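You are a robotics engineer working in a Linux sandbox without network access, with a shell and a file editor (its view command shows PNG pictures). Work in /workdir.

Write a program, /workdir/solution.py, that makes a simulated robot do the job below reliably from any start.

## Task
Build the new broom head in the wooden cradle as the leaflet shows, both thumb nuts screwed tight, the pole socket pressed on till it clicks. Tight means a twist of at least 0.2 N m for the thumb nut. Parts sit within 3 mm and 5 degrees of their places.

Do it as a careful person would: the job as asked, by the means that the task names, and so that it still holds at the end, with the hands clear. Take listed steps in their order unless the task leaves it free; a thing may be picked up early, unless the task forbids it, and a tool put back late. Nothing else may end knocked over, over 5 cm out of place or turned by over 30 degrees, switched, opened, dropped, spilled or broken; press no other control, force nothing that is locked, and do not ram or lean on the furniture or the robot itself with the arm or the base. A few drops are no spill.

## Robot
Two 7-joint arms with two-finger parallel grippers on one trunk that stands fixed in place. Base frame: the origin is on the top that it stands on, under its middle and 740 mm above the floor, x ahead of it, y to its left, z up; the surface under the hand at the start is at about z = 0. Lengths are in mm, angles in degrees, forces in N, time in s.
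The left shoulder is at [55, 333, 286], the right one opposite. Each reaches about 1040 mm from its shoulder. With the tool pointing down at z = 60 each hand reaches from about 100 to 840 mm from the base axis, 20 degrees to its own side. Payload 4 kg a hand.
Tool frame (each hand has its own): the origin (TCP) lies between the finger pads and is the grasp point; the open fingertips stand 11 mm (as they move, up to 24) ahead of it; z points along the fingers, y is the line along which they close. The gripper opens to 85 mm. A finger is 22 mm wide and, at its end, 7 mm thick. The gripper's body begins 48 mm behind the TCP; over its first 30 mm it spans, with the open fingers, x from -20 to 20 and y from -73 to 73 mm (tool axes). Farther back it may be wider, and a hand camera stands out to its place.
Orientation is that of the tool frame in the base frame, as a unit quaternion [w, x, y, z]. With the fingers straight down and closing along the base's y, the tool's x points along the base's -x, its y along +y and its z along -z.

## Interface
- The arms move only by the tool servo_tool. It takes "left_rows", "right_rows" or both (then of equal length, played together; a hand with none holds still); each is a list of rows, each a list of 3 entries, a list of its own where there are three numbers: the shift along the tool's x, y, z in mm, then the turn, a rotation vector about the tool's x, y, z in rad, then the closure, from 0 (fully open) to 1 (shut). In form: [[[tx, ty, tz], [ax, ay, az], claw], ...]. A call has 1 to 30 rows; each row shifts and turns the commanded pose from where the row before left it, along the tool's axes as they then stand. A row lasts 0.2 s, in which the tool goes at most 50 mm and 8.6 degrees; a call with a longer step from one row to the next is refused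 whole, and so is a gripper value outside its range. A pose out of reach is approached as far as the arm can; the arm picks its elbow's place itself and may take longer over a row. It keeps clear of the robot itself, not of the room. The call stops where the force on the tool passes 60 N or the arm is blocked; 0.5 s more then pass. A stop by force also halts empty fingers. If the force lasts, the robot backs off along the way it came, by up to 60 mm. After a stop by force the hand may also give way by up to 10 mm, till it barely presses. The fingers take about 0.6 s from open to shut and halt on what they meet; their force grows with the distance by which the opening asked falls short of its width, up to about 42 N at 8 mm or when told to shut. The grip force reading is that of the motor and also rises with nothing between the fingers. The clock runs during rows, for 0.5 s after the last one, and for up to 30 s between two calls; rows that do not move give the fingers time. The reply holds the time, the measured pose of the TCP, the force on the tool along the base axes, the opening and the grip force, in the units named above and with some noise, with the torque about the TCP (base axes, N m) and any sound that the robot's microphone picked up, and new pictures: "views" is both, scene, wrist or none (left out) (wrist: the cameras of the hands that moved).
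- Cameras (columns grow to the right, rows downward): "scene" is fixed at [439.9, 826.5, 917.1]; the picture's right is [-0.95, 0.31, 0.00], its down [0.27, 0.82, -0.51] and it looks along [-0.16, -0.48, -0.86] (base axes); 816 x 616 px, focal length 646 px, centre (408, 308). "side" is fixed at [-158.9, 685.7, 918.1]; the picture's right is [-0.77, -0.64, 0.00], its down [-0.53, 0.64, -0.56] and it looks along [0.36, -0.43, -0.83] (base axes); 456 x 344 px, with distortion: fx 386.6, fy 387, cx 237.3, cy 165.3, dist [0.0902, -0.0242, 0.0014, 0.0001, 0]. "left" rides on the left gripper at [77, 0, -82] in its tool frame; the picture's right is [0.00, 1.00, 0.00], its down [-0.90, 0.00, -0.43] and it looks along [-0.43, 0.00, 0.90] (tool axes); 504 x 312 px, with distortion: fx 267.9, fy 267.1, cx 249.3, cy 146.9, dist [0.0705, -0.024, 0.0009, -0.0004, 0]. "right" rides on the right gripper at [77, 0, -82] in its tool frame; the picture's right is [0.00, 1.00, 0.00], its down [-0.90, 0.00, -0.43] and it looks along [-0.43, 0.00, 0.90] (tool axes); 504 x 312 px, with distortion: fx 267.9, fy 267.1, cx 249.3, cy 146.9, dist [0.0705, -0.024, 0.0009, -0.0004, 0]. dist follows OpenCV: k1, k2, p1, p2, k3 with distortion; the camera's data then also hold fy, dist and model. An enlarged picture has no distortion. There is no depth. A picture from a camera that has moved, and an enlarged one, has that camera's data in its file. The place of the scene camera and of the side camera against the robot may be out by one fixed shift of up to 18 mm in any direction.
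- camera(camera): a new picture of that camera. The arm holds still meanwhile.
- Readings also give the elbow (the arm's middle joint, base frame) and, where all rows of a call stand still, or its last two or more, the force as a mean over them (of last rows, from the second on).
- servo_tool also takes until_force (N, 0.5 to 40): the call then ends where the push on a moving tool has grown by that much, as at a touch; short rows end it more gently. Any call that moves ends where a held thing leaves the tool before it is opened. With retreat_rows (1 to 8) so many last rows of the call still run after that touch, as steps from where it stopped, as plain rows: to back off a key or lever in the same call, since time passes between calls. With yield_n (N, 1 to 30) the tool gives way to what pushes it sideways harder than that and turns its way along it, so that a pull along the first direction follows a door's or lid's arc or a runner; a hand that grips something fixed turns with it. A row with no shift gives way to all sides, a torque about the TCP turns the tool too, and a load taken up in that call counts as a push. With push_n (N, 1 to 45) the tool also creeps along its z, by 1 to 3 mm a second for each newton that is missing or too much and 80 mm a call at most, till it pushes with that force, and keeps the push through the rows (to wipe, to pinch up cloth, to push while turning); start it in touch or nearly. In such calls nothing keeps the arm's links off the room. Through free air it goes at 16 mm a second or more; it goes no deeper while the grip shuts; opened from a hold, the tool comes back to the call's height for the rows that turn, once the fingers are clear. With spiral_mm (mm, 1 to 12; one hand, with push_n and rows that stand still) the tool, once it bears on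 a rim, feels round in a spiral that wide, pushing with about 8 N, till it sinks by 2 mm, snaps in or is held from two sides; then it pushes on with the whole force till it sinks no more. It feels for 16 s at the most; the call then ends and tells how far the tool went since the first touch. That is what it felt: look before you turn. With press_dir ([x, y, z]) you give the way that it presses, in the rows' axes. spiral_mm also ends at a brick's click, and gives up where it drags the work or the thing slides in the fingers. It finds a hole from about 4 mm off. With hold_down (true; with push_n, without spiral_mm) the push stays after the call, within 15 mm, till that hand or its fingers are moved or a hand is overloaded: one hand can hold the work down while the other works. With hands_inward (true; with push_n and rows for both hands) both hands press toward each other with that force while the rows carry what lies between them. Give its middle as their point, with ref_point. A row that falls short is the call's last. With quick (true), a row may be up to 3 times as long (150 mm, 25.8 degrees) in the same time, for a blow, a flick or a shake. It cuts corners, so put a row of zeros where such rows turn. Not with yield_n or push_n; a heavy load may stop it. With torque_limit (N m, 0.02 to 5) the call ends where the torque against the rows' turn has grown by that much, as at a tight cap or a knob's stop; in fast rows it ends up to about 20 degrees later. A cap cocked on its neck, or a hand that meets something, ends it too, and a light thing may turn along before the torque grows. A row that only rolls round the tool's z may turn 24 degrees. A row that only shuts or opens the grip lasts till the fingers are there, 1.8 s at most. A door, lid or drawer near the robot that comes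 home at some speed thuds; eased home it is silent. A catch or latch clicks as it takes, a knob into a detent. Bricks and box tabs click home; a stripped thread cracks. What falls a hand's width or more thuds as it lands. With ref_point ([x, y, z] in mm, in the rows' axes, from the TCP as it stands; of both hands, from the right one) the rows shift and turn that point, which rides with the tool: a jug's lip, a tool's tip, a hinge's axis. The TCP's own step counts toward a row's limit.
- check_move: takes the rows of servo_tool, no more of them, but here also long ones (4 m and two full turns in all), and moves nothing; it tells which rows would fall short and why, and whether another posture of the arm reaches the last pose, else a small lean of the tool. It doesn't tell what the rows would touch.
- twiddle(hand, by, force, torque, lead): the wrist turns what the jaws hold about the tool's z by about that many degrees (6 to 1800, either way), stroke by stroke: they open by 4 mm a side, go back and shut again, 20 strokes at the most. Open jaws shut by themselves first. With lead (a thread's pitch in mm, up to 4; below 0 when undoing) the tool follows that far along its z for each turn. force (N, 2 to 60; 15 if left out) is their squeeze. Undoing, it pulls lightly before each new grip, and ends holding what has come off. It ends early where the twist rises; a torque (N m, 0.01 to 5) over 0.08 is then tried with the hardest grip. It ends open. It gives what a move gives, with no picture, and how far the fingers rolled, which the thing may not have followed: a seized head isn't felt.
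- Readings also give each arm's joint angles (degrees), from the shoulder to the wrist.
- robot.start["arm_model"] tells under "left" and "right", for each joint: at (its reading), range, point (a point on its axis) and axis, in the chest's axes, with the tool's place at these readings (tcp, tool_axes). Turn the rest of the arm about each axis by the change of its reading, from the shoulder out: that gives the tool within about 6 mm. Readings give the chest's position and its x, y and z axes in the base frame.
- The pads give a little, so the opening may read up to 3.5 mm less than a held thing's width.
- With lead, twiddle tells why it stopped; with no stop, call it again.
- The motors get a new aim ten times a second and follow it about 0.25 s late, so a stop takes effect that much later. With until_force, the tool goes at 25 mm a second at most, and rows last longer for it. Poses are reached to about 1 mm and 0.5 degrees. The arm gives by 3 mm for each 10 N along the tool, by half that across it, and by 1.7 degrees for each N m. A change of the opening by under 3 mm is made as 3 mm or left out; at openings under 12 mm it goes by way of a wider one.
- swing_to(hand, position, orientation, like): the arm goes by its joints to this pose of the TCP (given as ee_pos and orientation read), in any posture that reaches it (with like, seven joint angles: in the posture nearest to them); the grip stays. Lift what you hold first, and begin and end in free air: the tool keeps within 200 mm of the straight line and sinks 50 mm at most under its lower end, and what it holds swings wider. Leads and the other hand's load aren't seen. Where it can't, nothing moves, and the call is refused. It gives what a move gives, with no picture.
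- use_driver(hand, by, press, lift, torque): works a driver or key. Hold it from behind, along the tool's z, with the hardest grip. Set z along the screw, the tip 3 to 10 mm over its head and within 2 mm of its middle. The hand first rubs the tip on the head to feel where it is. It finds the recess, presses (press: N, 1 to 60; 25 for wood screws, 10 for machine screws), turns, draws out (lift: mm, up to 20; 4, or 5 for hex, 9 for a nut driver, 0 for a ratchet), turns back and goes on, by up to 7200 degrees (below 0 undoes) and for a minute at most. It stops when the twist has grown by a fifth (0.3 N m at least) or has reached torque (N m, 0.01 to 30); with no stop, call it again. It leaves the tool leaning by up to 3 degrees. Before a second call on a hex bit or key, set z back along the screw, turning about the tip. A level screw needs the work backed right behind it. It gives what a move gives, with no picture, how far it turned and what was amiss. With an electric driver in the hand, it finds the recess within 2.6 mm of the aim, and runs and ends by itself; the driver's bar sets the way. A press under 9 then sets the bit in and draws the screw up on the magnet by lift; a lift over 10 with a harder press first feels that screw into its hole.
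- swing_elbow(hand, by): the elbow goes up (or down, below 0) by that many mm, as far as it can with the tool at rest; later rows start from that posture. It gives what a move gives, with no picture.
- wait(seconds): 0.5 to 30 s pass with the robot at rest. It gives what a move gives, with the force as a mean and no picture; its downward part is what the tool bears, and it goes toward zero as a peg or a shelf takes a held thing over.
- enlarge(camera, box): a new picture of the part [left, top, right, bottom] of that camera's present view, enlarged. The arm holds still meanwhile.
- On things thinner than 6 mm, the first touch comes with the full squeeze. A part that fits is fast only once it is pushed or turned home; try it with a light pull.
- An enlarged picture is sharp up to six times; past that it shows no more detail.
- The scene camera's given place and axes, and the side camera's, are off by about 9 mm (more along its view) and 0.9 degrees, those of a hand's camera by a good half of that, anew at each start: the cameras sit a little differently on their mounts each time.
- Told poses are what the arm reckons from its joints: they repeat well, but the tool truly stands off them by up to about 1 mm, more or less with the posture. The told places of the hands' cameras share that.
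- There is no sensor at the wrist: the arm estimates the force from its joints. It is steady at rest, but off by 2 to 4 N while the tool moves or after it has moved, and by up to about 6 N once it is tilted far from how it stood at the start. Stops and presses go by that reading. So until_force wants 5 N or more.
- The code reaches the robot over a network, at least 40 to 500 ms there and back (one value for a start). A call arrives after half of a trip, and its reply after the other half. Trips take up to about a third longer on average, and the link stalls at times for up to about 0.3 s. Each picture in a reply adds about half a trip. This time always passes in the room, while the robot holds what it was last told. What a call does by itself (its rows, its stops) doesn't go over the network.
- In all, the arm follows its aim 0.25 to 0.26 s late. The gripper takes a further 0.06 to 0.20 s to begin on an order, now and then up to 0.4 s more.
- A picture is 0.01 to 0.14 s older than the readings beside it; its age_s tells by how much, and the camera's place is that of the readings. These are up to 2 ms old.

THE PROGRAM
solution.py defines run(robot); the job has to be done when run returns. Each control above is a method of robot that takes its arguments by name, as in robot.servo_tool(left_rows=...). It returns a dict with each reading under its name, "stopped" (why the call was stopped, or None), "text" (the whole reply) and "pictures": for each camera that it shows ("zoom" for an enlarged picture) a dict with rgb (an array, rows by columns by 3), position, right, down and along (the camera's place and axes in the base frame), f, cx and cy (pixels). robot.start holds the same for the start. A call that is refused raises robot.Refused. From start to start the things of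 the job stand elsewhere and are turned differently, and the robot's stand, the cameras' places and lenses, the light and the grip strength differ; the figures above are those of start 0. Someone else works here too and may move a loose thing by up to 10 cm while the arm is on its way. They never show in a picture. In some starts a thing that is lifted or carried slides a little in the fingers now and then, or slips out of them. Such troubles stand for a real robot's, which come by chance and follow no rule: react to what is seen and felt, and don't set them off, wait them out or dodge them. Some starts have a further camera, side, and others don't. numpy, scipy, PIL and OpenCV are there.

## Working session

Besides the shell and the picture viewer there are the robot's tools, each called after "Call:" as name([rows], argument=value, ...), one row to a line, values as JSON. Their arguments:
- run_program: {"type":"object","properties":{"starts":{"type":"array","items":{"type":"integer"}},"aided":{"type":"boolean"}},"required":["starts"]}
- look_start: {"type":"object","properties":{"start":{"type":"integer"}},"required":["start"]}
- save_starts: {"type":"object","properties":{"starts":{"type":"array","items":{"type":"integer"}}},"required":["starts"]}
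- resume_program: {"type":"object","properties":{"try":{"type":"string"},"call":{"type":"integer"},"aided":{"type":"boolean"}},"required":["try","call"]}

Start 0 reads:
clock: 0.0
left_ee_pos: [170.3, 662.2, 334.1]
left_orientation: [0.0, 0.001, 1.0, -0.001]
left_ft_force: [0.0, 0.0, 0.0]
left_moment: [0.0, 0.0, 0.0]
left_gripper_width: 85.3
left_grip_force: 0.1
left_joint angles: [-56.9, 5.5, 16.7, 95.9, -1.6, 78.9, -106.1]
left_elbow: [78.1, 368.0, 705.1]
right_ee_pos: [368.4, 74.3, 332.6]
right_orientation: [0.0, 0.0, 1.0, 0.0]
right_ft_force: [0.0, 0.0, 0.0]
right_moment: [0.0, 0.0, 0.0]
right_gripper_width: 85.3
right_grip_force: 0.1
right_joint angles: [53.7, 27.6, 2.1, 65.5, -1.0, 87.0, 128.2]
right_elbow: [179.9, -176.3, 659.0]
chest position: [-0.1, 0.0, 285.8]
chest axes: [[1.0, 0.0, 0.0], [0.0, 1.0, 0.0], [0.0, 0.0, 1.0]]
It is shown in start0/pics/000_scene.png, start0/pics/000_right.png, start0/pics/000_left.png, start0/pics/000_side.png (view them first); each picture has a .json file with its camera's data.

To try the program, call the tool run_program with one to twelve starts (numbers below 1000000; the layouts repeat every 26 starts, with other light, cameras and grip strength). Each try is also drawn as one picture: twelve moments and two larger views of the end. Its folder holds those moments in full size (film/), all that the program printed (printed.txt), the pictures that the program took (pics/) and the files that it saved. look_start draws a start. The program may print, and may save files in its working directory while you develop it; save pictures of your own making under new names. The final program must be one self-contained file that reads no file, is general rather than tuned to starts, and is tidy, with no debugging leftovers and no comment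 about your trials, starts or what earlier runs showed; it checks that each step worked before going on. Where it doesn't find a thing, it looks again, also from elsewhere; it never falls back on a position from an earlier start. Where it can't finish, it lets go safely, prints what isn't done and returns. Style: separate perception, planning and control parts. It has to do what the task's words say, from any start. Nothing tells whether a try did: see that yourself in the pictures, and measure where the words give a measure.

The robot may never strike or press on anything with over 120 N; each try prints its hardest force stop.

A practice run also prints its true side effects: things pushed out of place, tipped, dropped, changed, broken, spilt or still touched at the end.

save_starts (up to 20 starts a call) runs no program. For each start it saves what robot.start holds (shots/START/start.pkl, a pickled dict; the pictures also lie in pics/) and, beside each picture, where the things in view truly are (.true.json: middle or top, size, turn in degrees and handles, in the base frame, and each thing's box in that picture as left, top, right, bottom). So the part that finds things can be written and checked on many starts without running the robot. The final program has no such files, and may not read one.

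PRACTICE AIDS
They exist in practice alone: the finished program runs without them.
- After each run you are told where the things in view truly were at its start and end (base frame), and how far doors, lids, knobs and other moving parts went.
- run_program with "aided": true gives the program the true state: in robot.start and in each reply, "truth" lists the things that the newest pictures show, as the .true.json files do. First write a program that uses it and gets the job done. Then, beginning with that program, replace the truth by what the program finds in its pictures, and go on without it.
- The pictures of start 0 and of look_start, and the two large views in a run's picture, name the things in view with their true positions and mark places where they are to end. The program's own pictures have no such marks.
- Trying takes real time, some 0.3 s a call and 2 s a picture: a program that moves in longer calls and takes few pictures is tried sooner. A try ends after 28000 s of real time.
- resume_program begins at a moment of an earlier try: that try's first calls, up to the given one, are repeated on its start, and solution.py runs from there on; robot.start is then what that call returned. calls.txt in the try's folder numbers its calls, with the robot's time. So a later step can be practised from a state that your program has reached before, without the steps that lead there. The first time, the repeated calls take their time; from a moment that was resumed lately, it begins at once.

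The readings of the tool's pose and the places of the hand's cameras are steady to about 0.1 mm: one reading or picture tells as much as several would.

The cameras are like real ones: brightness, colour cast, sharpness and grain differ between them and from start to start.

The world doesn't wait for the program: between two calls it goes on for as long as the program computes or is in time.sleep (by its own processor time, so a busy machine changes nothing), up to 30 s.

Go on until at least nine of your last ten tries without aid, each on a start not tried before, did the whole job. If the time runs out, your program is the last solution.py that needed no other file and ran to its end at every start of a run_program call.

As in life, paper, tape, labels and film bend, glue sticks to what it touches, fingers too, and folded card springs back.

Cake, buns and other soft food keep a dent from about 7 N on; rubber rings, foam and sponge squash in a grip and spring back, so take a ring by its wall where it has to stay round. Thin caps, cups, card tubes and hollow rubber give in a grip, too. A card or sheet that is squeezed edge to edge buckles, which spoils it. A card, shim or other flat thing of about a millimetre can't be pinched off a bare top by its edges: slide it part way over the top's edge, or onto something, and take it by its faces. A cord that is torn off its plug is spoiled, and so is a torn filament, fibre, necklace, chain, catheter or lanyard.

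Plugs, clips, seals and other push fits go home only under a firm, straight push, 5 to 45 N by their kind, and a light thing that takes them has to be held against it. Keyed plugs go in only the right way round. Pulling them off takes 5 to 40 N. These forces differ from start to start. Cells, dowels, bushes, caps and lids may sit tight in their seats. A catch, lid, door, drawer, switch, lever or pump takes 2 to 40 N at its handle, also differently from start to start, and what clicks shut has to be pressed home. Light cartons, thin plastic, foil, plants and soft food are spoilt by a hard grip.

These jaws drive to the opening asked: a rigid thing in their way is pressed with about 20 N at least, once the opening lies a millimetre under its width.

```bash
cd /workdir; ls -laR . | head -60; cat start0/pics/*.json; nproc; free -g; python3 -V
```

```text
.:
total 16
drwxr-xr-x  4 agent agent 4096 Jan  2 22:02 .
drwxr-xr-x 22 root  root  4096 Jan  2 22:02 ..
drwxr-xr-x  2 agent agent 4096 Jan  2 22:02 pics
drwxr-xr-x  3 agent agent 4096 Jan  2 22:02 start0

./pics:
total 8
drwxr-xr-x 2 agent agent 4096 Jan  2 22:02 .
drwxr-xr-x 4 agent agent 4096 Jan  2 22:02 ..

./start0:
total 12
drwxr-xr-x 3 agent agent 4096 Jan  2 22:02 .
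drwxr-xr-x 4 agent agent 4096 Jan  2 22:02 ..
drwxr-xr-x 2 agent agent 4096 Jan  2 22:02 pics

./start0/pics:
total 1328
drwxr-xr-x 2 agent agent   4096 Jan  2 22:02 .
drwxr-xr-x 3 agent agent   4096 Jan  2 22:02 ..
-rw-r--r-- 1 agent agent    270 Jan  1  1970 000_left.json
-rw-r--r-- 1 agent agent 227521 Jan  1  1970 000_left.png
-rw-r--r-- 1 agent agent    271 Jan  1  1970 000_right.json
-rw-r--r-- 1 agent agent 209652 Jan  1  1970 000_right.png
-rw-r--r-- 1 agent agent    193 Jan  1  1970 000_scene.json
-rw-r--r-- 1 agent agent 656549 Jan  1  1970 000_scene.png
-rw-r--r-- 1 agent agent    273 Jan  1  1970 000_side.json
-rw-r--r-- 1 agent agent 229634 Jan  1  1970 000_side.png
{"position": [93.4, 663.7, 415.9], "right": [0.0012, 1.0, -0.0009], "down": [0.9028, -0.0007, 0.4299], "along": [0.4299, -0.0014, -0.9028], "f": 267.9, "cx": 249.3, "cy": 146.9, "fy": 267.1, "dist": [0.0705, -0.024, 0.0009, -0.0004, 0], "model": "radial", "age_s": 0.11}{"position": [292.5, 75.0, 414.4], "right": [-0.0007, 1.0, -0.0005], "down": [0.9031, 0.0008, 0.4296], "along": [0.4296, -0.0001, -0.9031], "f": 267.9, "cx": 249.3, "cy": 146.9, "fy": 267.1, "dist": [0.0705, -0.024, 0.0009, -0.0004, 0], "model": "radial", "age_s": 0.107}{"position": [439.9, 826.5, 917.1], "right": [-0.951, 0.3092, 0.0], "down": [0.266, 0.8183, -0.5095], "along": [-0.1575, -0.4846, -0.8605], "f": 646.5, "cx": 408.0, "cy": 308.0, "age_s": 0.098}{"position": [-158.9, 685.7, 918.1], "right": [-0.7705, -0.6374, 0.0], "down": [-0.5282, 0.6385, -0.5597], "along": [0.3567, -0.4312, -0.8287], "f": 386.6, "cx": 237.3, "cy": 165.3, "fy": 387.0, "dist": [0.0902, -0.0242, 0.0014, 0.0001, 0], "model": "radial", "age_s": 0.1}2
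               total        used        free      shared  buff/cache   available
Mem:               3           0           3           0           0           3
Swap:              0           0           0
Python 3.13.15
```

View /workdir/start0/pics/000_scene.png

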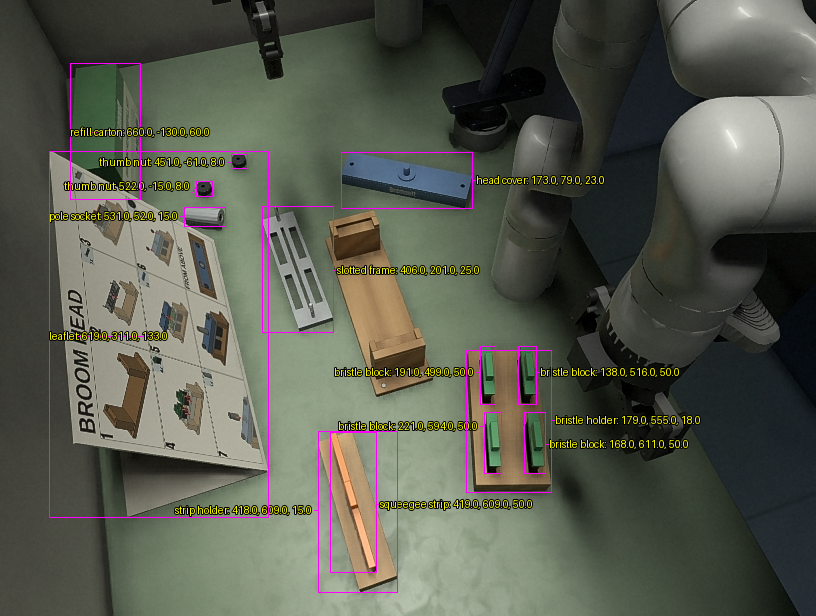

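View /workdir/start0/pics/000_right.png

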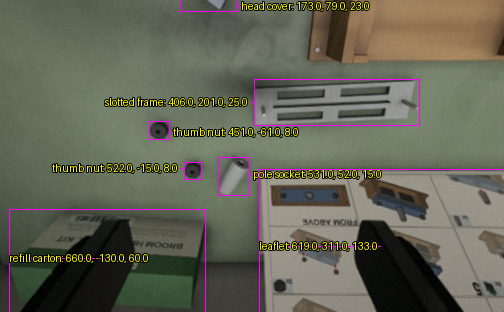

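View /workdir/start0/pics/000_left.png

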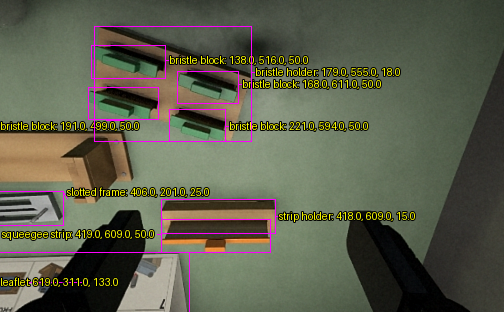

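View /workdir/start0/pics/000_side.png

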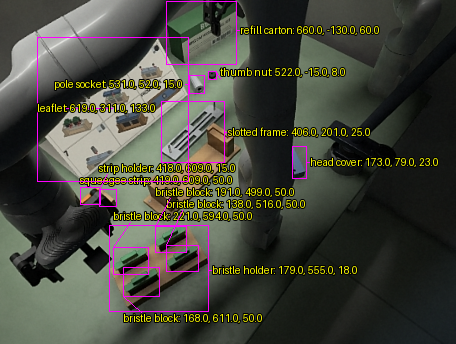

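Call:
save_starts(starts=[0,1,2,3,4,5,6,7,8,9,10,11,12,13,14,15,16,17,18,19])

```text
shots/0: start.pkl, pics/000_scene.true.json, pics/000_right.true.json, pics/000_left.true.json, pics/000_side.true.json
shots/1: start.pkl, pics/000_scene.true.json, pics/000_right.true.json, pics/000_left.true.json, pics/000_side.true.json
shots/2: start.pkl, pics/000_scene.true.json, pics/000_right.true.json, pics/000_left.true.json, pics/000_side.true.json
shots/3: start.pkl, pics/000_scene.true.json, pics/000_right.true.json, pics/000_left.true.json, pics/000_side.true.json
shots/4: start.pkl, pics/000_scene.true.json, pics/000_right.true.json, pics/000_left.true.json, pics/000_side.true.json
shots/5: start.pkl, pics/000_scene.true.json, pics/000_right.true.json, pics/000_left.true.json, pics/000_side.true.json
shots/6: start.pkl, pics/000_scene.true.json, pics/000_right.true.json, pics/000_left.true.json, pics/000_side.true.json
shots/7: start.pkl, pics/000_scene.true.json, pics/000_right.true.json, pics/000_left.true.json, pics/000_side.true.json
shots/8: start.pkl, pics/000_scene.true.json, pics/000_right.true.json, pics/000_left.true.json, pics/000_side.true.json
shots/9: start.pkl, pics/000_scene.true.json, pics/000_right.true.json, pics/000_left.true.json, pics/000_side.true.json
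shots/10: start.pkl, pics/000_scene.true.json, pics/000_right.true.json, pics/000_left.true.json, pics/000_side.true.json
shots/11: start.pkl, pics/000_scene.true.json, pics/000_right.true.json, pics/000_left.true.json, pics/000_side.true.json
shots/12: start.pkl, pics/000_scene.true.json, pics/000_right.true.json, pics/000_left.true.json, pics/000_side.true.json
shots/13: start.pkl, pics/000_scene.true.json, pics/000_right.true.json, pics/000_left.true.json, pics/000_side.true.json
shots/14: start.pkl, pics/000_scene.true.json, pics/000_right.true.json, pics/000_left.true.json, pics/000_side.true.json
shots/15: start.pkl, pics/000_scene.true.json, pics/000_right.true.json, pics/000_left.true.json, pics/000_side.true.json
shots/16: start.pkl, pics/000_scene.true.json, pics/000_right.true.json, pics/000_left.true.json, pics/000_side.true.json
shots/17: start.pkl, pics/000_scene.true.json, pics/000_right.true.json, pics/000_left.true.json, pics/000_side.true.json
shots/18: start.pkl, pics/000_scene.true.json, pics/000_right.true.json, pics/000_left.true.json, pics/000_side.true.json
shots/19: start.pkl, pics/000_scene.true.json, pics/000_right.true.json, pics/000_left.true.json, pics/000_side.true.json
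```

```bash
cd /workdir; cat > solution.py <<'E'
def run(robot):
    print({k:(v if k!='pictures' else list(v)) for k,v in robot.start.items()})
    r=robot.enlarge(camera='scene',box=[40,140,290,480])
    print(r['text'])
    r=robot.enlarge(camera='scene',box=[90,330,200,470])
    r=robot.enlarge(camera='scene',box=[160,340,280,470])
    r=robot.enlarge(camera='scene',box=[70,170,200,330])
    r=robot.enlarge(camera='scene',box=[130,200,260,380])
    r=robot.enlarge(camera='scene',box=[250,140,480,400])
    r=robot.enlarge(camera='scene',box=[440,330,580,500])
    r=robot.enlarge(camera='scene',box=[170,140,270,240])
E
```

```text
(no output)
```

Call:
run_program(starts=[0], aided=true)

```text
start 0: the program ran to its end; ended at 1 s after 8 calls; force stops 0; side effects: none; picture: runs/002_start0/film.png
truly, at the start (base frame, mm): slotted frame middle [406.0, 201.0, 25.0], turned -87.0 degrees; bristle block middle [168.0, 611.0, 50.0], turned -108.0 degrees; bristle block middle [221.0, 594.0, 50.0], turned -108.0 degrees; bristle block middle [138.0, 516.0, 50.0], turned -108.0 degrees; bristle block middle [191.0, 499.0, 50.0], turned -108.0 degrees; squeegee strip middle [419.0, 609.0, 50.0], turned -89.0 degrees; head cover middle [173.0, 79.0, 23.0], turned -32.0 degrees; thumb nut middle [522.0, -15.0, 8.0], turned 11.0 degrees; thumb nut middle [451.0, -61.0, 8.0], turned -166.0 degrees; pole socket middle [531.0, 52.0, 15.0], turned -27.0 degrees; bristle holder middle [179.0, 555.0, 18.0], turned -108.0 degrees; strip holder middle [418.0, 609.0, 15.0], turned -89.0 degrees; leaflet middle [619.0, 311.0, 133.0], turned -89.0 degrees; refill carton middle [660.0, -130.0, 60.0], turned -96.0 degrees
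truly, at the end (base frame, mm): slotted frame middle [406.0, 201.0, 25.0], turned -87.0 degrees; bristle block middle [168.0, 611.0, 50.0], turned -108.0 degrees; bristle block middle [221.0, 594.0, 50.0], turned -108.0 degrees; bristle block middle [138.0, 516.0, 50.0], turned -108.0 degrees; bristle block middle [191.0, 499.0, 50.0], turned -108.0 degrees; squeegee strip middle [419.0, 609.0, 50.0], turned -89.0 degrees; head cover middle [173.0, 79.0, 23.0], turned -32.0 degrees; thumb nut middle [522.0, -15.0, 8.0], turned 11.0 degrees; thumb nut middle [451.0, -61.0, 8.0], turned -166.0 degrees; pole socket middle [531.0, 52.0, 15.0], turned -27.0 degrees; bristle holder middle [179.0, 555.0, 18.0], turned -108.0 degrees; strip holder middle [418.0, 609.0, 15.0], turned -89.0 degrees; leaflet middle [619.0, 311.0, 133.0], turned -89.0 degrees; refill carton middle [660.0, -130.0, 60.0], turned -96.0 degrees
[522.0, -15.0, 8.0], 'size': [27.0, 27.0, 16.0], 'yaw': 11.0, 'tilt': 0, 'foot_top_z': [0.0, 16.0]}, {'name': 'thumb nut', 'centre': [451.0, -61.0, 8.0], 'size': [27.0, 27.0, 16.0], 'yaw': -166.0, 'tilt': 0, 'foot_top_z': [0.0, 16.0]}, {'name': 'pole socket', 'centre': [531.0, 52.0, 15.0], 'size': [30.0, 30.0, 60.0], 'yaw': -27.0, 'tilt': 93, 'foot_top_z': [-2.0, 31.0]}, {'name': 'bristle holder', 'centre': [179.0, 555.0, 18.0], 'size': [200.0, 100.0, 36.0], 'yaw': -108.0, 'tilt': 0, 'foot_top_z': [0.0, 36.0]}, {'name': 'strip holder', 'centre': [418.0, 609.0, 15.0], 'size': [200.0, 50.0, 30.0], 'yaw': -89.0, 'tilt': 0, 'foot_top_z': [0.0, 30.0]}, {'name': 'leaflet', 'centre': [619.0, 311.0, 133.0], 'size': [420.0, 193.0, 265.0], 'yaw': -89.0, 'tilt': 0, 'foot_top_z': [0.0, 265.0]}, {'name': 'refill carton', 'centre': [660.0, -130.0, 60.0], 'size': [250.0, 70.0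, 120.0], 'yaw': -96.0, 'tilt': 0, 'foot_top_z': [0.0, 120.0]}], 'pictures': ['scene', 'right', 'left', 'side'], 'arm_model': {'left': {'at': [-56.88, 5.47, 16.7, 95.92, -1.58, 78.91, -106.08], 'range': [[-175.0, 175.0], [-126.0, 126.0], [-175.0, 175.0], [2.0, 145.0], [-175.0, 175.0], [-117.0, 117.0], [-175.0, 175.0]], 'point': [[60.0, 330.0, -128.3], [55.5, 332.9, 0.0], [61.1, 353.2, 209.5], [78.2, 368.2, 418.7], [141.3, 562.8, 378.2], [170.4, 662.5, 357.7], [170.5, 662.3, 190.3]], 'axis': [[0.0, 0.0, -1.0], [-0.8375, 0.5464, 0.0], [0.0521, 0.0798, 0.9955], [-0.9585, 0.2838, 0.0274], [0.2735, 0.9423, -0.1934], [-0.9604, 0.2788, 0.0003], [-0.0006, -0.0009, -1.0]], 'slides': [False, False, False, False, False, False, False], 'tcp': [170.4, 662.2, 48.2], 'tool_axes': [[-1.0, 0.0019, 0.0006], [0.0019, 1.0, -0.0009], [-0.0006, -0.0009, -1.0]]}, 'right': {'at': [53.7, 27.56, 2.1, 65.48, -0.98, 87.02, 128.22], 'range': [[-175.0, 175.0], [-126.0, 126.0], [-175.0, 175.0], [2.0, 145.0], [-175.0, 175.0], [-117.0, 117.0], [-175.0, 175.0]], 'point': [[60.0, -330.0, -128.3], [64.3, -333.2, 0.0], [127.1, -258.5, 186.5], [179.7, -176.1, 372.9], [303.5, -8.6, 361.8], [368.8, 74.6, 356.2], [368.5, 74.6, 188.8]], 'axis': [[0.0, 0.0, 1.0], [-0.8059, 0.592, 0.0], [-0.2739, -0.3729, -0.8865], [-0.7861, 0.6178, -0.017], [-0.6178, -0.7846, 0.0528], [-0.7857, 0.6186, 0.0002], [0.0006, 0.0005, 1.0]], 'slides': [False, False, False, False, False, False, False], 'tcp': [368.4, 74.5, 46.7], 'tool_axes': [[-1.0, -0.0001, 0.0006], [-0.0001, 1.0, -0.0005], [-0.0006, -0.0005, -1.0]]}}}
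1.81 times; it has an f, cx and cy of its own
```

```bash
cd /workdir; ls -R runs | head -60; cat runs/002_start0/printed.txt | head -c 6000; cat shots/0/pics/000_scene.true.json
```

```text
runs:
002_start0

runs/002_start0:
calls.txt
film
film.png
pics
printed.txt
solution.py

runs/002_start0/film:
00_0s.png
01_0s.png
02_0s.png
03_0s.png
04_0s.png
05_0s.png
06_1s.png
07_1s.png
08_1s.png
09_1s.png
10_1s.png
11_1s.png

runs/002_start0/pics:
000_left.json
000_left.png
000_right.json
000_right.png
000_scene.json
000_scene.png
000_side.json
000_side.png
001_zoom.json
001_zoom.png
002_zoom.json
002_zoom.png
003_zoom.json
003_zoom.png
004_zoom.json
004_zoom.png
005_zoom.json
005_zoom.png
006_zoom.json
006_zoom.png
007_zoom.json
007_zoom.png
008_zoom.json
008_zoom.png
{'stopped': None, 'text': 'clock: 0.0\nleft_ee_pos: [170.3, 662.2, 334.1]\nleft_orientation: [0.0, 0.001, 1.0, -0.001]\nleft_ft_force: [0.0, 0.0, 0.0]\nleft_moment: [0.0, 0.0, 0.0]\nleft_gripper_width: 85.3\nleft_grip_force: 0.1\nleft_joint angles: [-56.9, 5.5, 16.7, 95.9, -1.6, 78.9, -106.1]\nleft_elbow: [78.1, 368.0, 705.1]\nright_ee_pos: [368.4, 74.3, 332.6]\nright_orientation: [0.0, 0.0, 1.0, 0.0]\nright_ft_force: [0.0, 0.0, 0.0]\nright_moment: [0.0, 0.0, 0.0]\nright_gripper_width: 85.3\nright_grip_force: 0.1\nright_joint angles: [53.7, 27.6, 2.1, 65.5, -1.0, 87.0, 128.2]\nright_elbow: [179.9, -176.3, 659.0]\nchest position: [-0.1, 0.0, 285.8]\nchest axes: [[1.0, 0.0, 0.0], [0.0, 1.0, 0.0], [0.0, 0.0, 1.0]]', 'clock': 0.0, 'left_ee_pos': [170.3, 662.2, 334.1], 'left_orientation': [0.0, 0.001, 1.0, -0.001], 'left_ft_force': [0.0, 0.0, 0.0], 'left_moment': [0.0, 0.0, 0.0], 'left_gripper_width': 85.3, 'left_grip_force': 0.1, 'left_joint angles': [-56.9, 5.5, 16.7, 95.9, -1.6, 78.9, -106.1], 'left_elbow': [78.1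, 368.0, 705.1], 'right_ee_pos': [368.4, 74.3, 332.6], 'right_orientation': [0.0, 0.0, 1.0, 0.0], 'right_ft_force': [0.0, 0.0, 0.0], 'right_moment': [0.0, 0.0, 0.0], 'right_gripper_width': 85.3, 'right_grip_force': 0.1, 'right_joint angles': [53.7, 27.6, 2.1, 65.5, -1.0, 87.0, 128.2], 'right_elbow': [179.9, -176.3, 659.0], 'chest position': [-0.1, 0.0, 285.8], 'chest axes': [[1.0, 0.0, 0.0], [0.0, 1.0, 0.0], [0.0, 0.0, 1.0]], 'truth': [{'name': 'slotted frame', 'centre': [406.0, 201.0, 25.0], 'size': [228.0, 56.0, 49.0], 'yaw': -87.0, 'tilt': 0, 'foot_top_z': [0.0, 49.0]}, {'name': 'bristle block', 'centre': [168.0, 611.0, 50.0], 'size': [74.0, 15.0, 88.0], 'yaw': -108.0, 'tilt': 0, 'foot_top_z': [6.0, 94.0]}, {'name': 'bristle block', 'centre': [221.0, 594.0, 50.0], 'size': [74.0, 15.0, 88.0], 'yaw': -108.0, 'tilt': 0, 'foot_top_z': [6.0, 94.0]}, {'name': 'bristle block', 'centre': [138.0, 516.0, 50.0], 'size': [74.0, 15.0, 88.0], 'yaw': -108.0, 'tilt': 0, 'foot_top_z': [6.0, 94.0]}, {'name': 'bristle block', 'centre': [191.0, 499.0, 50.0], 'size': [74.0, 15.0, 88.0], 'yaw': -108.0, 'tilt': 0, 'foot_top_z': [6.0, 94.0]}, {'name': 'squeegee strip', 'centre': [419.0, 609.0, 50.0], 'size': [176.0, 9.0, 88.0], 'yaw': -89.0, 'tilt': 1, 'foot_top_z': [6.0, 94.0]}, {'name': 'head cover', 'centre': [173.0, 79.0, 23.0], 'size': [228.0, 56.0, 45.0], 'yaw': -32.0, 'tilt': 0, 'foot_top_z': [0.0, 45.0]}, {'name': 'thumb nut', 'centre': [522.0, -15.0, 8.0], 'size': [27.0, 27.0, 16.0], 'yaw': 11.0, 'tilt': 0, 'foot_top_z': [0.0, 16.0]}, {'name': 'thumb nut', 'centre': [451.0, -61.0, 8.0], 'size': [27.0, 27.0, 16.0], 'yaw': -166.0, 'tilt': 0, 'foot_top_z': [0.0, 16.0]}, {'name': 'pole socket', 'centre': [531.0, 52.0, 15.0], 'size': [30.0, 30.0, 60.0], 'yaw': -27.0, 'tilt': 93, 'foot_top_z':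 [-2.0, 31.0]}, {'name': 'bristle holder', 'centre': [179.0, 555.0, 18.0], 'size': [200.0, 100.0, 36.0], 'yaw': -108.0, 'tilt': 0, 'foot_top_z': [0.0, 36.0]}, {'name': 'strip holder', 'centre': [418.0, 609.0, 15.0], 'size': [200.0, 50.0, 30.0], 'yaw': -89.0, 'tilt': 0, 'foot_top_z': [0.0, 30.0]}, {'name': 'leaflet', 'centre': [619.0, 311.0, 133.0], 'size': [420.0, 193.0, 265.0], 'yaw': -89.0, 'tilt': 0, 'foot_top_z': [0.0, 265.0]}, {'name': 'refill carton', 'centre': [660.0, -130.0, 60.0], 'size': [250.0, 70.0, 120.0], 'yaw': -96.0, 'tilt': 0, 'foot_top_z': [0.0, 120.0]}], 'pictures': ['scene', 'right', 'left', 'side'], 'arm_model': {'left': {'at': [-56.88, 5.47, 16.7, 95.92, -1.58, 78.91, -106.08], 'range': [[-175.0, 175.0], [-126.0, 126.0], [-175.0, 175.0], [2.0, 145.0], [-175.0, 175.0], [-117.0, 117.0], [-175.0, 175.0]], 'point': [[60.0, 330.0, -128.3], [55.5, 332.9, 0.0], [61.1, 353.2, 209.5], [78.2, 368.2, 418.7], [141.3, 562.8, 378.2], [170.4, 662.5, 357.7], [170.5, 662.3, 190.3]], 'axis': [[0.0, 0.0, -1.0], [-0.8375, 0.5464, 0.0], [0.0521, 0.0798, 0.9955], [-0.9585, 0.2838, 0.0274], [0.2735, 0.9423, -0.1934], [-0.9604, 0.2788, 0.0003], [-0.0006, -0.0009, -1.0]], 'slides': [False, False, False, False, False, False, False], 'tcp': [170.4, 662.2, 48.2], 'tool_axes': [[-1.0, 0.0019, 0.0006], [0.0019, 1.0, -0.0009], [-0.0006, -0.0009, -1.0]]}, 'right': {'at': [53.7, 27.56, 2.1, 65.48, -0.98, 87.02, 128.22], 'range': [[-175.0, 175.0], [-126.0, 126.0], [-175.0, 175.0], [2.0, 145.0], [-175.0, 175.0], [-117.0, 117.0], [-175.0, 175.0]], 'point': [[60.0, -330.0, -128.3], [64.3, -333.2, 0.0], [127.1, -258.5, 186.5], [179.7, -176.1, 372.9], [303.5, -8.6, 361.8], [368.8, 74.6, 356.2], [368.5, 74.6, 188.8]], 'axis': [[0.0, 0.0, 1.0], [-0.8059, 0.592, 0.0], [-0.2739, -0.3729, -0.8865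], [-0.7861, 0.6178, -0.017], [-0.6178, -0.7846, 0.0528], [-0.7857, 0.6186, 0.0002], [0.0006, 0.0005, 1.0]], 'slides': [False, False, False, False, False, False, False], 'tcp': [368.4, 74.5, 46.7], 'tool_axes': [[-1.0, -0.0001, 0.0006], [-0.0001, 1.0, -0.0005], [-0.0006, -0.0005, -1.0]]}}}
1.81 times; it has an f, cx and cy of its own
{"time_s": 0.0, "things": [{"name": "slotted frame", "centre": [406.0, 201.0, 25.0], "size": [228.0, 56.0, 49.0], "yaw": -87.0, "tilt": 0, "foot_top_z": [0.0, 49.0], "box": [262, 206, 333, 332]}, {"name": "bristle block", "centre": [168.0, 611.0, 50.0], "size": [74.0, 15.0, 88.0], "yaw": -108.0, "tilt": 0, "foot_top_z": [6.0, 94.0], "box": [524, 412, 545, 473]}, {"name": "bristle block", "centre": [221.0, 594.0, 50.0], "size": [74.0, 15.0, 88.0], "yaw": -108.0, "tilt": 0, "foot_top_z": [6.0, 94.0], "box": [484, 412, 501, 473]}, {"name": "bristle block", "centre": [138.0, 516.0, 50.0], "size": [74.0, 15.0, 88.0], "yaw": -108.0, "tilt": 0, "foot_top_z": [6.0, 94.0], "box": [518, 346, 536, 404]}, {"name": "bristle block", "centre": [191.0, 499.0, 50.0], "size": [74.0, 15.0, 88.0], "yaw": -108.0, "tilt": 0, "foot_top_z": [6.0, 94.0], "box": [480, 346, 495, 404]}, {"name": "squeegee strip", "centre": [419.0, 609.0, 50.0], "size": [176.0, 9.0, 88.0], "yaw": -89.0, "tilt": 1, "foot_top_z": [6.0, 94.0], "box": [330, 432, 376, 572]}, {"name": "head cover", "centre": [173.0, 79.0, 23.0], "size": [228.0, 56.0, 45.0], "yaw": -32.0, "tilt": 0, "foot_top_z": [0.0, 45.0], "box": [341, 152, 472, 208]}, {"name": "thumb nut", "centre": [522.0, -15.0, 8.0], "size": [27.0, 27.0, 16.0], "yaw": 11.0, "tilt": 0, "foot_top_z": [0.0, 16.0], "box": [196, 181, 212, 196]}, {"name": "thumb nut", "centre": [451.0, -61.0, 8.0], "size": [27.0, 27.0, 16.0], "yaw": -166.0,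 "tilt": 0, "foot_top_z": [0.0, 16.0], "box": [231, 154, 247, 168]}, {"name": "pole socket", "centre": [531.0, 52.0, 15.0], "size": [30.0, 30.0, 60.0], "yaw": -27.0, "tilt": 93, "foot_top_z": [-2.0, 31.0], "box": [184, 207, 225, 226]}, {"name": "bristle holder", "centre": [179.0, 555.0, 18.0], "size": [200.0, 100.0, 36.0], "yaw": -108.0, "tilt": 0, "foot_top_z": [0.0, 36.0], "box": [466, 350, 551, 492]}, {"name": "strip holder", "centre": [418.0, 609.0, 15.0], "size": [200.0, 50.0, 30.0], "yaw": -89.0, "tilt": 0, "foot_top_z": [0.0, 30.0], "box": [318, 431, 397, 592]}, {"name": "leaflet", "centre": [619.0, 311.0, 133.0], "size": [420.0, 193.0, 265.0], "yaw": -89.0, "tilt": 0, "foot_top_z": [0.0, 265.0], "box": [49, 151, 268, 517]}, {"name": "refill carton", "centre": [660.0, -130.0, 60.0], "size": [250.0, 70.0, 120.0], "yaw": -96.0, "tilt": 0, "foot_top_z": [0.0, 120.0], "box": [70, 63, 140, 199]}]}
```

View /workdir/runs/002_start0/pics/001_zoom.png

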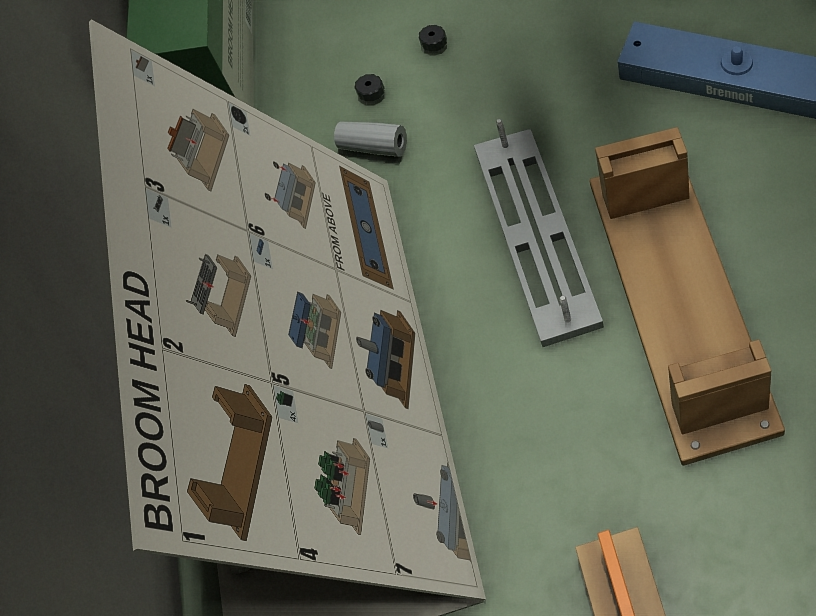

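View /workdir/runs/002_start0/pics/006_zoom.png

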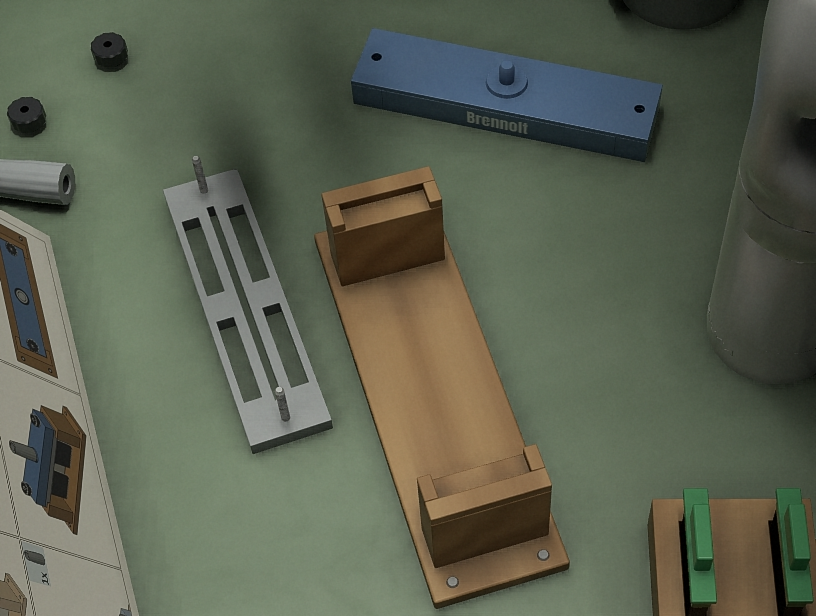

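View /workdir/runs/002_start0/pics/007_zoom.png

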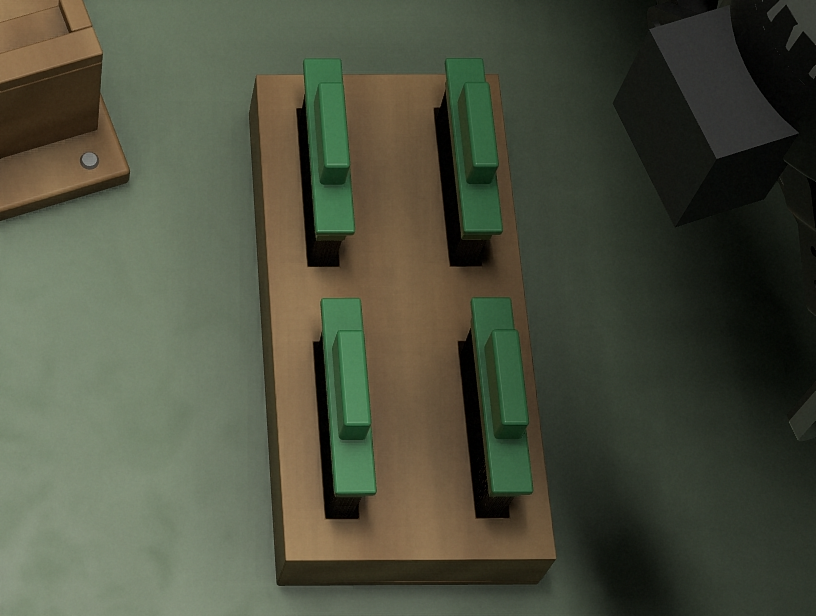

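View /workdir/runs/002_start0/pics/008_zoom.png

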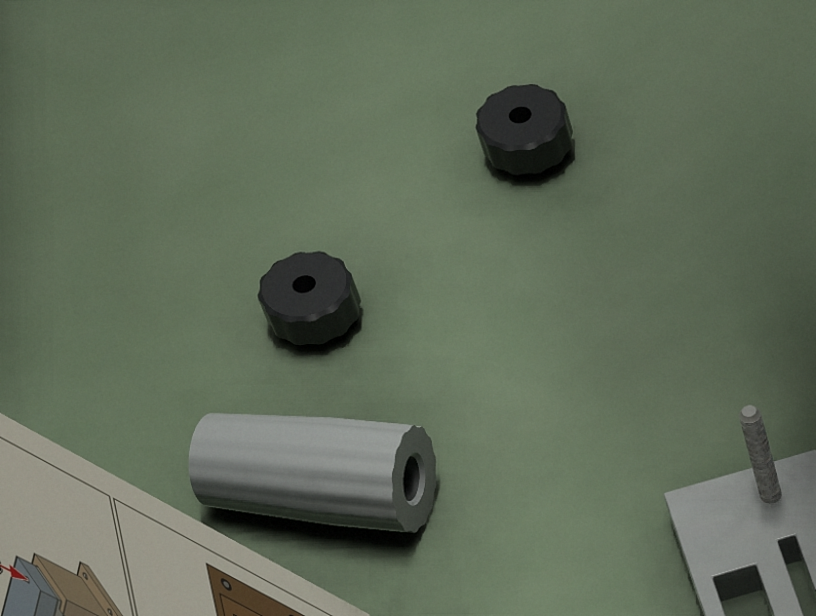

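```bash
cd /workdir; mkdir -p work; cat > work/a.py <<'E'
import cv2, numpy as np, pickle, json
ims=[cv2.rotate(cv2.imread(f'runs/002_start0/pics/00{i}_zoom.png'),cv2.ROTATE_90_CLOCKWISE) for i in (2,3,4,5)]
print([i.shape for i in ims])
cv2.imwrite('work/leaf.png',np.vstack([np.hstack([ims[0],ims[2]]),np.hstack([ims[1],ims[3]])]))
for part in range(2):
    L=[]
    for s in range(part*10,part*10+9):
        d=pickle.load(open(f'shots/{s}/start.pkl','rb'))
        im=cv2.cvtColor(d['pictures']['scene']['rgb'],cv2.COLOR_RGB2BGR)
        im=cv2.resize(im,(612,462),interpolation=cv2.INTER_AREA)
        cv2.putText(im,str(s),(5,25),0,1,(0,255,255),2)
        L.append(im)
    cv2.imwrite(f'work/all{part}.png',np.vstack([np.hstack(L[i*3:i*3+3]) for i in range(3)]))
for s in range(20):
    d=pickle.load(open(f'shots/{s}/start.pkl','rb'))
    print(s,d['left_ee_pos'],d['right_ee_pos'],d['chest position'],list(d['pictures']),d['pictures']['scene']['position'],d['pictures']['scene']['rgb'].shape, d['pictures']['left']['rgb'].shape,d['pictures']['left']['f'])
    seen=set()
    for c in d['pictures']:
        for t in json.load(open(f'shots/{s}/pics/000_{c}.true.json'))['things']:
            k=(t['name'],tuple(t['centre']))
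            if k in seen: continue
            seen.add(k)
            if t['name']!='bristle block' or 1: print('    ',t['name'],t['centre'],t['size'],t['yaw'],t['tilt'])
E
python3 work/a.py > work/a.txt; head -80 work/a.txt; grep -v '^ ' work/a.txt
```

```text
[(816, 616, 3), (816, 616, 3), (816, 616, 3), (816, 616, 3)]
0 [170.3, 662.2, 334.1] [368.4, 74.3, 332.6] [-0.1, 0.0, 285.8] ['scene', 'right', 'left', 'side'] [439.9 826.5 917.1] (616, 816, 3) (312, 504, 3) 267.9
     slotted frame [406.0, 201.0, 25.0] [228.0, 56.0, 49.0] -87.0 0
     bristle block [168.0, 611.0, 50.0] [74.0, 15.0, 88.0] -108.0 0
     bristle block [221.0, 594.0, 50.0] [74.0, 15.0, 88.0] -108.0 0
     bristle block [138.0, 516.0, 50.0] [74.0, 15.0, 88.0] -108.0 0
     bristle block [191.0, 499.0, 50.0] [74.0, 15.0, 88.0] -108.0 0
     squeegee strip [419.0, 609.0, 50.0] [176.0, 9.0, 88.0] -89.0 1
     head cover [173.0, 79.0, 23.0] [228.0, 56.0, 45.0] -32.0 0
     thumb nut [522.0, -15.0, 8.0] [27.0, 27.0, 16.0] 11.0 0
     thumb nut [451.0, -61.0, 8.0] [27.0, 27.0, 16.0] -166.0 0
     pole socket [531.0, 52.0, 15.0] [30.0, 30.0, 60.0] -27.0 93
     bristle holder [179.0, 555.0, 18.0] [200.0, 100.0, 36.0] -108.0 0
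     strip holder [418.0, 609.0, 15.0] [200.0, 50.0, 30.0] -89.0 0
     leaflet [619.0, 311.0, 133.0] [420.0, 193.0, 265.0] -89.0 0
     refill carton [660.0, -130.0, 60.0] [250.0, 70.0, 120.0] -96.0 0
1 [543.1, 4.5, 314.5] [359.8, -285.4, 361.5] [-0.0, 0.0, 285.8] ['scene', 'right', 'left', 'side'] [ -1.1 318.4 947.7] (616, 816, 3) (312, 504, 3) 267.9
     slotted frame [438.0, -201.0, 25.0] [228.0, 56.0, 49.0] -78.0 0
     bristle block [180.0, 268.0, 50.0] [74.0, 15.0, 88.0] -100.0 0
     bristle block [235.0, 258.0, 50.0] [74.0, 15.0, 88.0] -100.0 0
     bristle block [163.0, 169.0, 50.0] [74.0, 15.0, 88.0] -100.0 0
     bristle block [218.0, 160.0, 50.0] [74.0, 15.0, 88.0] -100.0 0
     squeegee strip [487.0, 134.0, 50.0] [176.0, 9.0, 88.0] -91.0 1
     head cover [246.0, -511.0, 23.0] [228.0, 56.0, 45.0] -85.0 0
     thumb nut [424.0, -487.0, 8.0] [27.0, 27.0, 16.0] 66.0 0
     thumb nut [184.0, -137.0, 8.0] [27.0, 27.0, 16.0] -57.0 0
     pole socket [500.0, -380.0, 15.0] [30.0, 30.0, 60.0] 31.0 93
     leaflet [624.0, -90.0, 133.0] [420.0, 193.0, 265.0] -90.0 0
     strip holder [486.0, 134.0, 15.0] [200.0, 50.0, 30.0] -91.0 0
2 [167.0, 661.9, 326.6] [375.1, 31.1, 280.7] [-0.1, -0.0, 285.6] ['scene', 'right', 'left', 'side'] [-106.3 -206.9 1178.9] (616, 816, 3) (312, 504, 3) 267.9
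     slotted frame [399.0, 386.0, 25.0] [228.0, 56.0, 49.0] -94.0 0
     bristle block [201.0, 627.0, 50.0] [74.0, 15.0, 88.0] -83.0 0
     bristle block [257.0, 634.0, 50.0] [74.0, 15.0, 88.0] -83.0 0
     bristle block [214.0, 528.0, 50.0] [74.0, 15.0, 88.0] -83.0 0
     bristle block [269.0, 535.0, 50.0] [74.0, 15.0, 88.0] -83.0 0
     squeegee strip [352.0, 682.0, 50.0] [176.0, 9.0, 88.0] -85.0 1
     head cover [234.0, 47.0, 23.0] [228.0, 56.0, 45.0] 3.0 0
     thumb nut [385.0, 228.0, 8.0] [27.0, 27.0, 16.0] 76.0 0
     thumb nut [183.0, 141.0, 8.0] [27.0, 27.0, 16.0] 31.0 0
     pole socket [398.0, 161.0, 15.0] [30.0, 30.0, 60.0] 78.0 93
     bristle holder [235.0, 581.0, 18.0] [200.0, 100.0, 36.0] -83.0 0
     leaflet [611.0, 228.0, 133.0] [420.0, 193.0, 265.0] -92.0 0
     strip holder [351.0, 682.0, 15.0] [200.0, 50.0, 30.0] -85.0 0
     refill carton [660.0, -130.0, 60.0] [250.0, 70.0, 120.0] -96.0 0
3 [540.0, 62.9, 298.9] [466.9, -278.5, 278.5] [0.3, -0.1, 285.8] ['scene', 'right', 'left', 'side'] [-546.8 1029.7 1042.7] (616, 816, 3) (312, 504, 3) 267.9
     slotted frame [424.0, -114.0, 25.0] [228.0, 56.0, 49.0] -117.0 0
     bristle block [279.0, 275.0, 50.0] [74.0, 15.0, 88.0] -95.0 0
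     bristle block [335.0, 269.0, 50.0] [74.0, 15.0, 88.0] -95.0 0
     bristle block [270.0, 175.0, 50.0] [74.0, 15.0, 88.0] -95.0 0
     bristle block [326.0, 170.0, 50.0] [74.0, 15.0, 88.0] -95.0 0
     squeegee strip [434.0, 190.0, 50.0] [176.0, 9.0, 88.0] -90.0 1
     head cover [240.0, -370.0, 23.0] [228.0, 56.0, 45.0] -81.0 0
     thumb nut [373.0, -558.0, 8.0] [27.0, 27.0, 16.0] 110.0 0
     thumb nut [571.0, -350.0, 8.0] [27.0, 27.0, 16.0] -178.0 0
     pole socket [362.0, -336.0, 15.0] [30.0, 30.0, 60.0] -150.0 93
     leaflet [625.0, -70.0, 133.0] [420.0, 193.0, 265.0] -89.0 0
     strip holder [433.0, 190.0, 15.0] [200.0, 50.0, 30.0] -90.0 0
     refill carton [660.0, -530.0, 60.0] [250.0, 70.0, 120.0] -96.0 0
     bristle holder [303.0, 222.0, 18.0] [200.0, 100.0, 36.0] -95.0 0
4 [169.1, 662.8, 359.2] [374.4, 36.4, 308.1] [-0.0, 0.0, 285.8] ['scene', 'right', 'left', 'side'] [ 505.8  317.9 1103.9] (616, 816, 3) (312, 504, 3) 267.9
     slotted frame [238.0, -13.0, 25.0] [228.0, 56.0, 49.0] -149.0 0
     bristle block [194.0, 626.0, 50.0] [74.0, 15.0, 88.0] -115.0 0
     bristle block [245.0, 602.0, 50.0] [74.0, 15.0, 88.0] -115.0 0
     bristle block [152.0, 536.0, 50.0] [74.0, 15.0, 88.0] -115.0 0
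     bristle block [203.0, 512.0, 50.0] [74.0, 15.0, 88.0] -115.0 0
     squeegee strip [356.0, 556.0, 50.0] [176.0, 9.0, 88.0] -102.0 1
     head cover [362.0, -198.0, 23.0] [228.0, 56.0, 45.0] -178.0 0
     thumb nut [508.0, -25.0, 8.0] [27.0, 27.0, 16.0] -67.0 0
     thumb nut [420.0, 181.0, 8.0] [27.0, 27.0, 16.0] -28.0 0
     pole socket [356.0, 156.0, 15.0] [30.0, 30.0, 60.0] -116.0 93
     bristle holder [199.0, 569.0, 18.0] [200.0, 100.0, 36.0] -115.0 0
     leaflet [563.0, 313.0, 133.0] [420.0, 193.0, 265.0] -91.0 0
     refill carton [610.0, -180.0, 60.0] [250.0, 70.0, 120.0] -96.0 0
     strip holder [355.0, 556.0, 15.0] [200.0, 50.0, 30.0] -102.0 0
5 [429.5, 163.8, 315.3] [483.6, -249.1, 290.9] [-0.1, -0.0, 285.8] ['scene', 'right', 'left', 'side'] [-210.7 -557.8  888.7] (616, 816, 3) (312, 504, 3) 267.9
     slotted frame [422.0, -2.0, 25.0] [228.0, 56.0, 49.0] -73.0 0
     bristle block [201.0, 273.0, 50.0] [74.0, 15.0, 88.0] -101.0 0
     bristle block [256.0, 262.0, 50.0] [74.0, 15.0, 88.0] -101.0 0
     bristle block [183.0, 174.0, 50.0] [74.0, 15.0, 88.0] -101.0 0
     bristle block [238.0, 164.0, 50.0] [74.0, 15.0, 88.0] -101.0 0
[(816, 616, 3), (816, 616, 3), (816, 616, 3), (816, 616, 3)]
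0 [170.3, 662.2, 334.1] [368.4, 74.3, 332.6] [-0.1, 0.0, 285.8] ['scene', 'right', 'left', 'side'] [439.9 826.5 917.1] (616, 816, 3) (312, 504, 3) 267.9
1 [543.1, 4.5, 314.5] [359.8, -285.4, 361.5] [-0.0, 0.0, 285.8] ['scene', 'right', 'left', 'side'] [ -1.1 318.4 947.7] (616, 816, 3) (312, 504, 3) 267.9
2 [167.0, 661.9, 326.6] [375.1, 31.1, 280.7] [-0.1, -0.0, 285.6] ['scene', 'right', 'left', 'side'] [-106.3 -206.9 1178.9] (616, 816, 3) (312, 504, 3) 267.9
3 [540.0, 62.9, 298.9] [466.9, -278.5, 278.5] [0.3, -0.1, 285.8] ['scene', 'right', 'left', 'side'] [-546.8 1029.7 1042.7] (616, 816, 3) (312, 504, 3) 267.9
4 [169.1, 662.8, 359.2] [374.4, 36.4, 308.1] [-0.0, 0.0, 285.8] ['scene', 'right', 'left', 'side'] [ 505.8  317.9 1103.9] (616, 816, 3) (312, 504, 3) 267.9
5 [429.5, 163.8, 315.3] [483.6, -249.1, 290.9] [-0.1, -0.0, 285.8] ['scene', 'right', 'left', 'side'] [-210.7 -557.8  888.7] (616, 816, 3) (312, 504, 3) 267.9
6 [456.4, 57.1, 375.7] [507.7, -478.0, 295.7] [-0.1, 0.2, 285.8] ['scene', 'right', 'left', 'side'] [-235.2 -688.8  669.1] (616, 816, 3) (312, 504, 3) 267.9
7 [539.4, 65.7, 309.1] [460.0, -289.4, 342.4] [-0.1, 0.1, 285.7] ['scene', 'right', 'left', 'side'] [  13.8 -447.4  910.1] (616, 816, 3) (312, 504, 3) 267.9
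8 [458.5, 595.0, 292.5] [376.5, 5.5, 344.5] [-0.1, -0.0, 285.7] ['scene', 'right', 'left', 'side'] [ -49.4 -367.8  754.5] (616, 816, 3) (312, 504, 3) 267.9
9 [403.7, 609.7, 349.6] [375.9, 14.2, 344.2] [0.0, 0.2, 286.1] ['scene', 'right', 'left', 'side'] [ -10.3 -346.2  789.8] (616, 816, 3) (312, 504, 3) 267.9
10 [345.4, 523.8, 376.6] [375.1, 32.8, 368.5] [0.1, 0.1, 285.9] ['scene', 'right', 'left', 'side'] [-369.   990.2  989.1] (616, 816, 3) (312, 504, 3) 267.9
11 [356.4, 120.2, 377.3] [420.4, -186.7, 340.9] [-0.0, -0.0, 285.8] ['scene', 'right', 'left', 'side'] [ 387.4 -691.6  778.5] (616, 816, 3) (312, 504, 3) 267.9
12 [538.2, 79.0, 294.2] [447.3, -308.5, 313.9] [-0.1, 0.1, 285.8] ['scene', 'right', 'left', 'side'] [-270.3  526.8 1136.8] (616, 816, 3) (312, 504, 3) 267.9
13 [455.0, 67.2, 363.1] [455.6, -417.6, 352.6] [0.0, -0.0, 285.7] ['scene', 'right', 'left', 'side'] [-261.4  459.3 1177. ] (616, 816, 3) (312, 504, 3) 267.9
14 [459.6, 8.0, 380.7] [436.2, -404.8, 312.9] [0.1, 0.1, 286.1] ['scene', 'right', 'left', 'side'] [395.6 479.2 776.9] (616, 816, 3) (312, 504, 3) 267.9
15 [367.7, 79.4, 329.0] [353.8, -293.0, 361.5] [-0.0, -0.0, 285.8] ['scene', 'right', 'left', 'side'] [ -96.  -573.1  822.8] (616, 816, 3) (312, 504, 3) 267.9
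16 [64.3, 801.3, 301.9] [373.7, 47.3, 271.7] [0.2, 0.0, 285.8] ['scene', 'right', 'left', 'side'] [-382.3  917.6  707. ] (616, 816, 3) (312, 504, 3) 267.9
17 [368.2, 566.2, 330.5] [371.4, 61.0, 283.5] [-0.0, 0.0, 285.8] ['scene', 'right', 'left', 'side'] [-181.5  886.6 1214.9] (616, 816, 3) (312, 504, 3) 267.9
18 [365.6, 88.9, 344.7] [442.6, -394.4, 346.6] [0.0, -0.0, 285.9] ['scene', 'right', 'left', 'side'] [-79.1  -3.7 781.8] (616, 816, 3) (312, 504, 3) 267.9
19 [435.5, 147.7, 357.9] [424.6, -176.0, 363.2] [-0.1, -0.1, 285.8] ['scene', 'right', 'left', 'side'] [ 383.1 -568.9  811.9] (616, 816, 3) (312, 504, 3) 267.9
```

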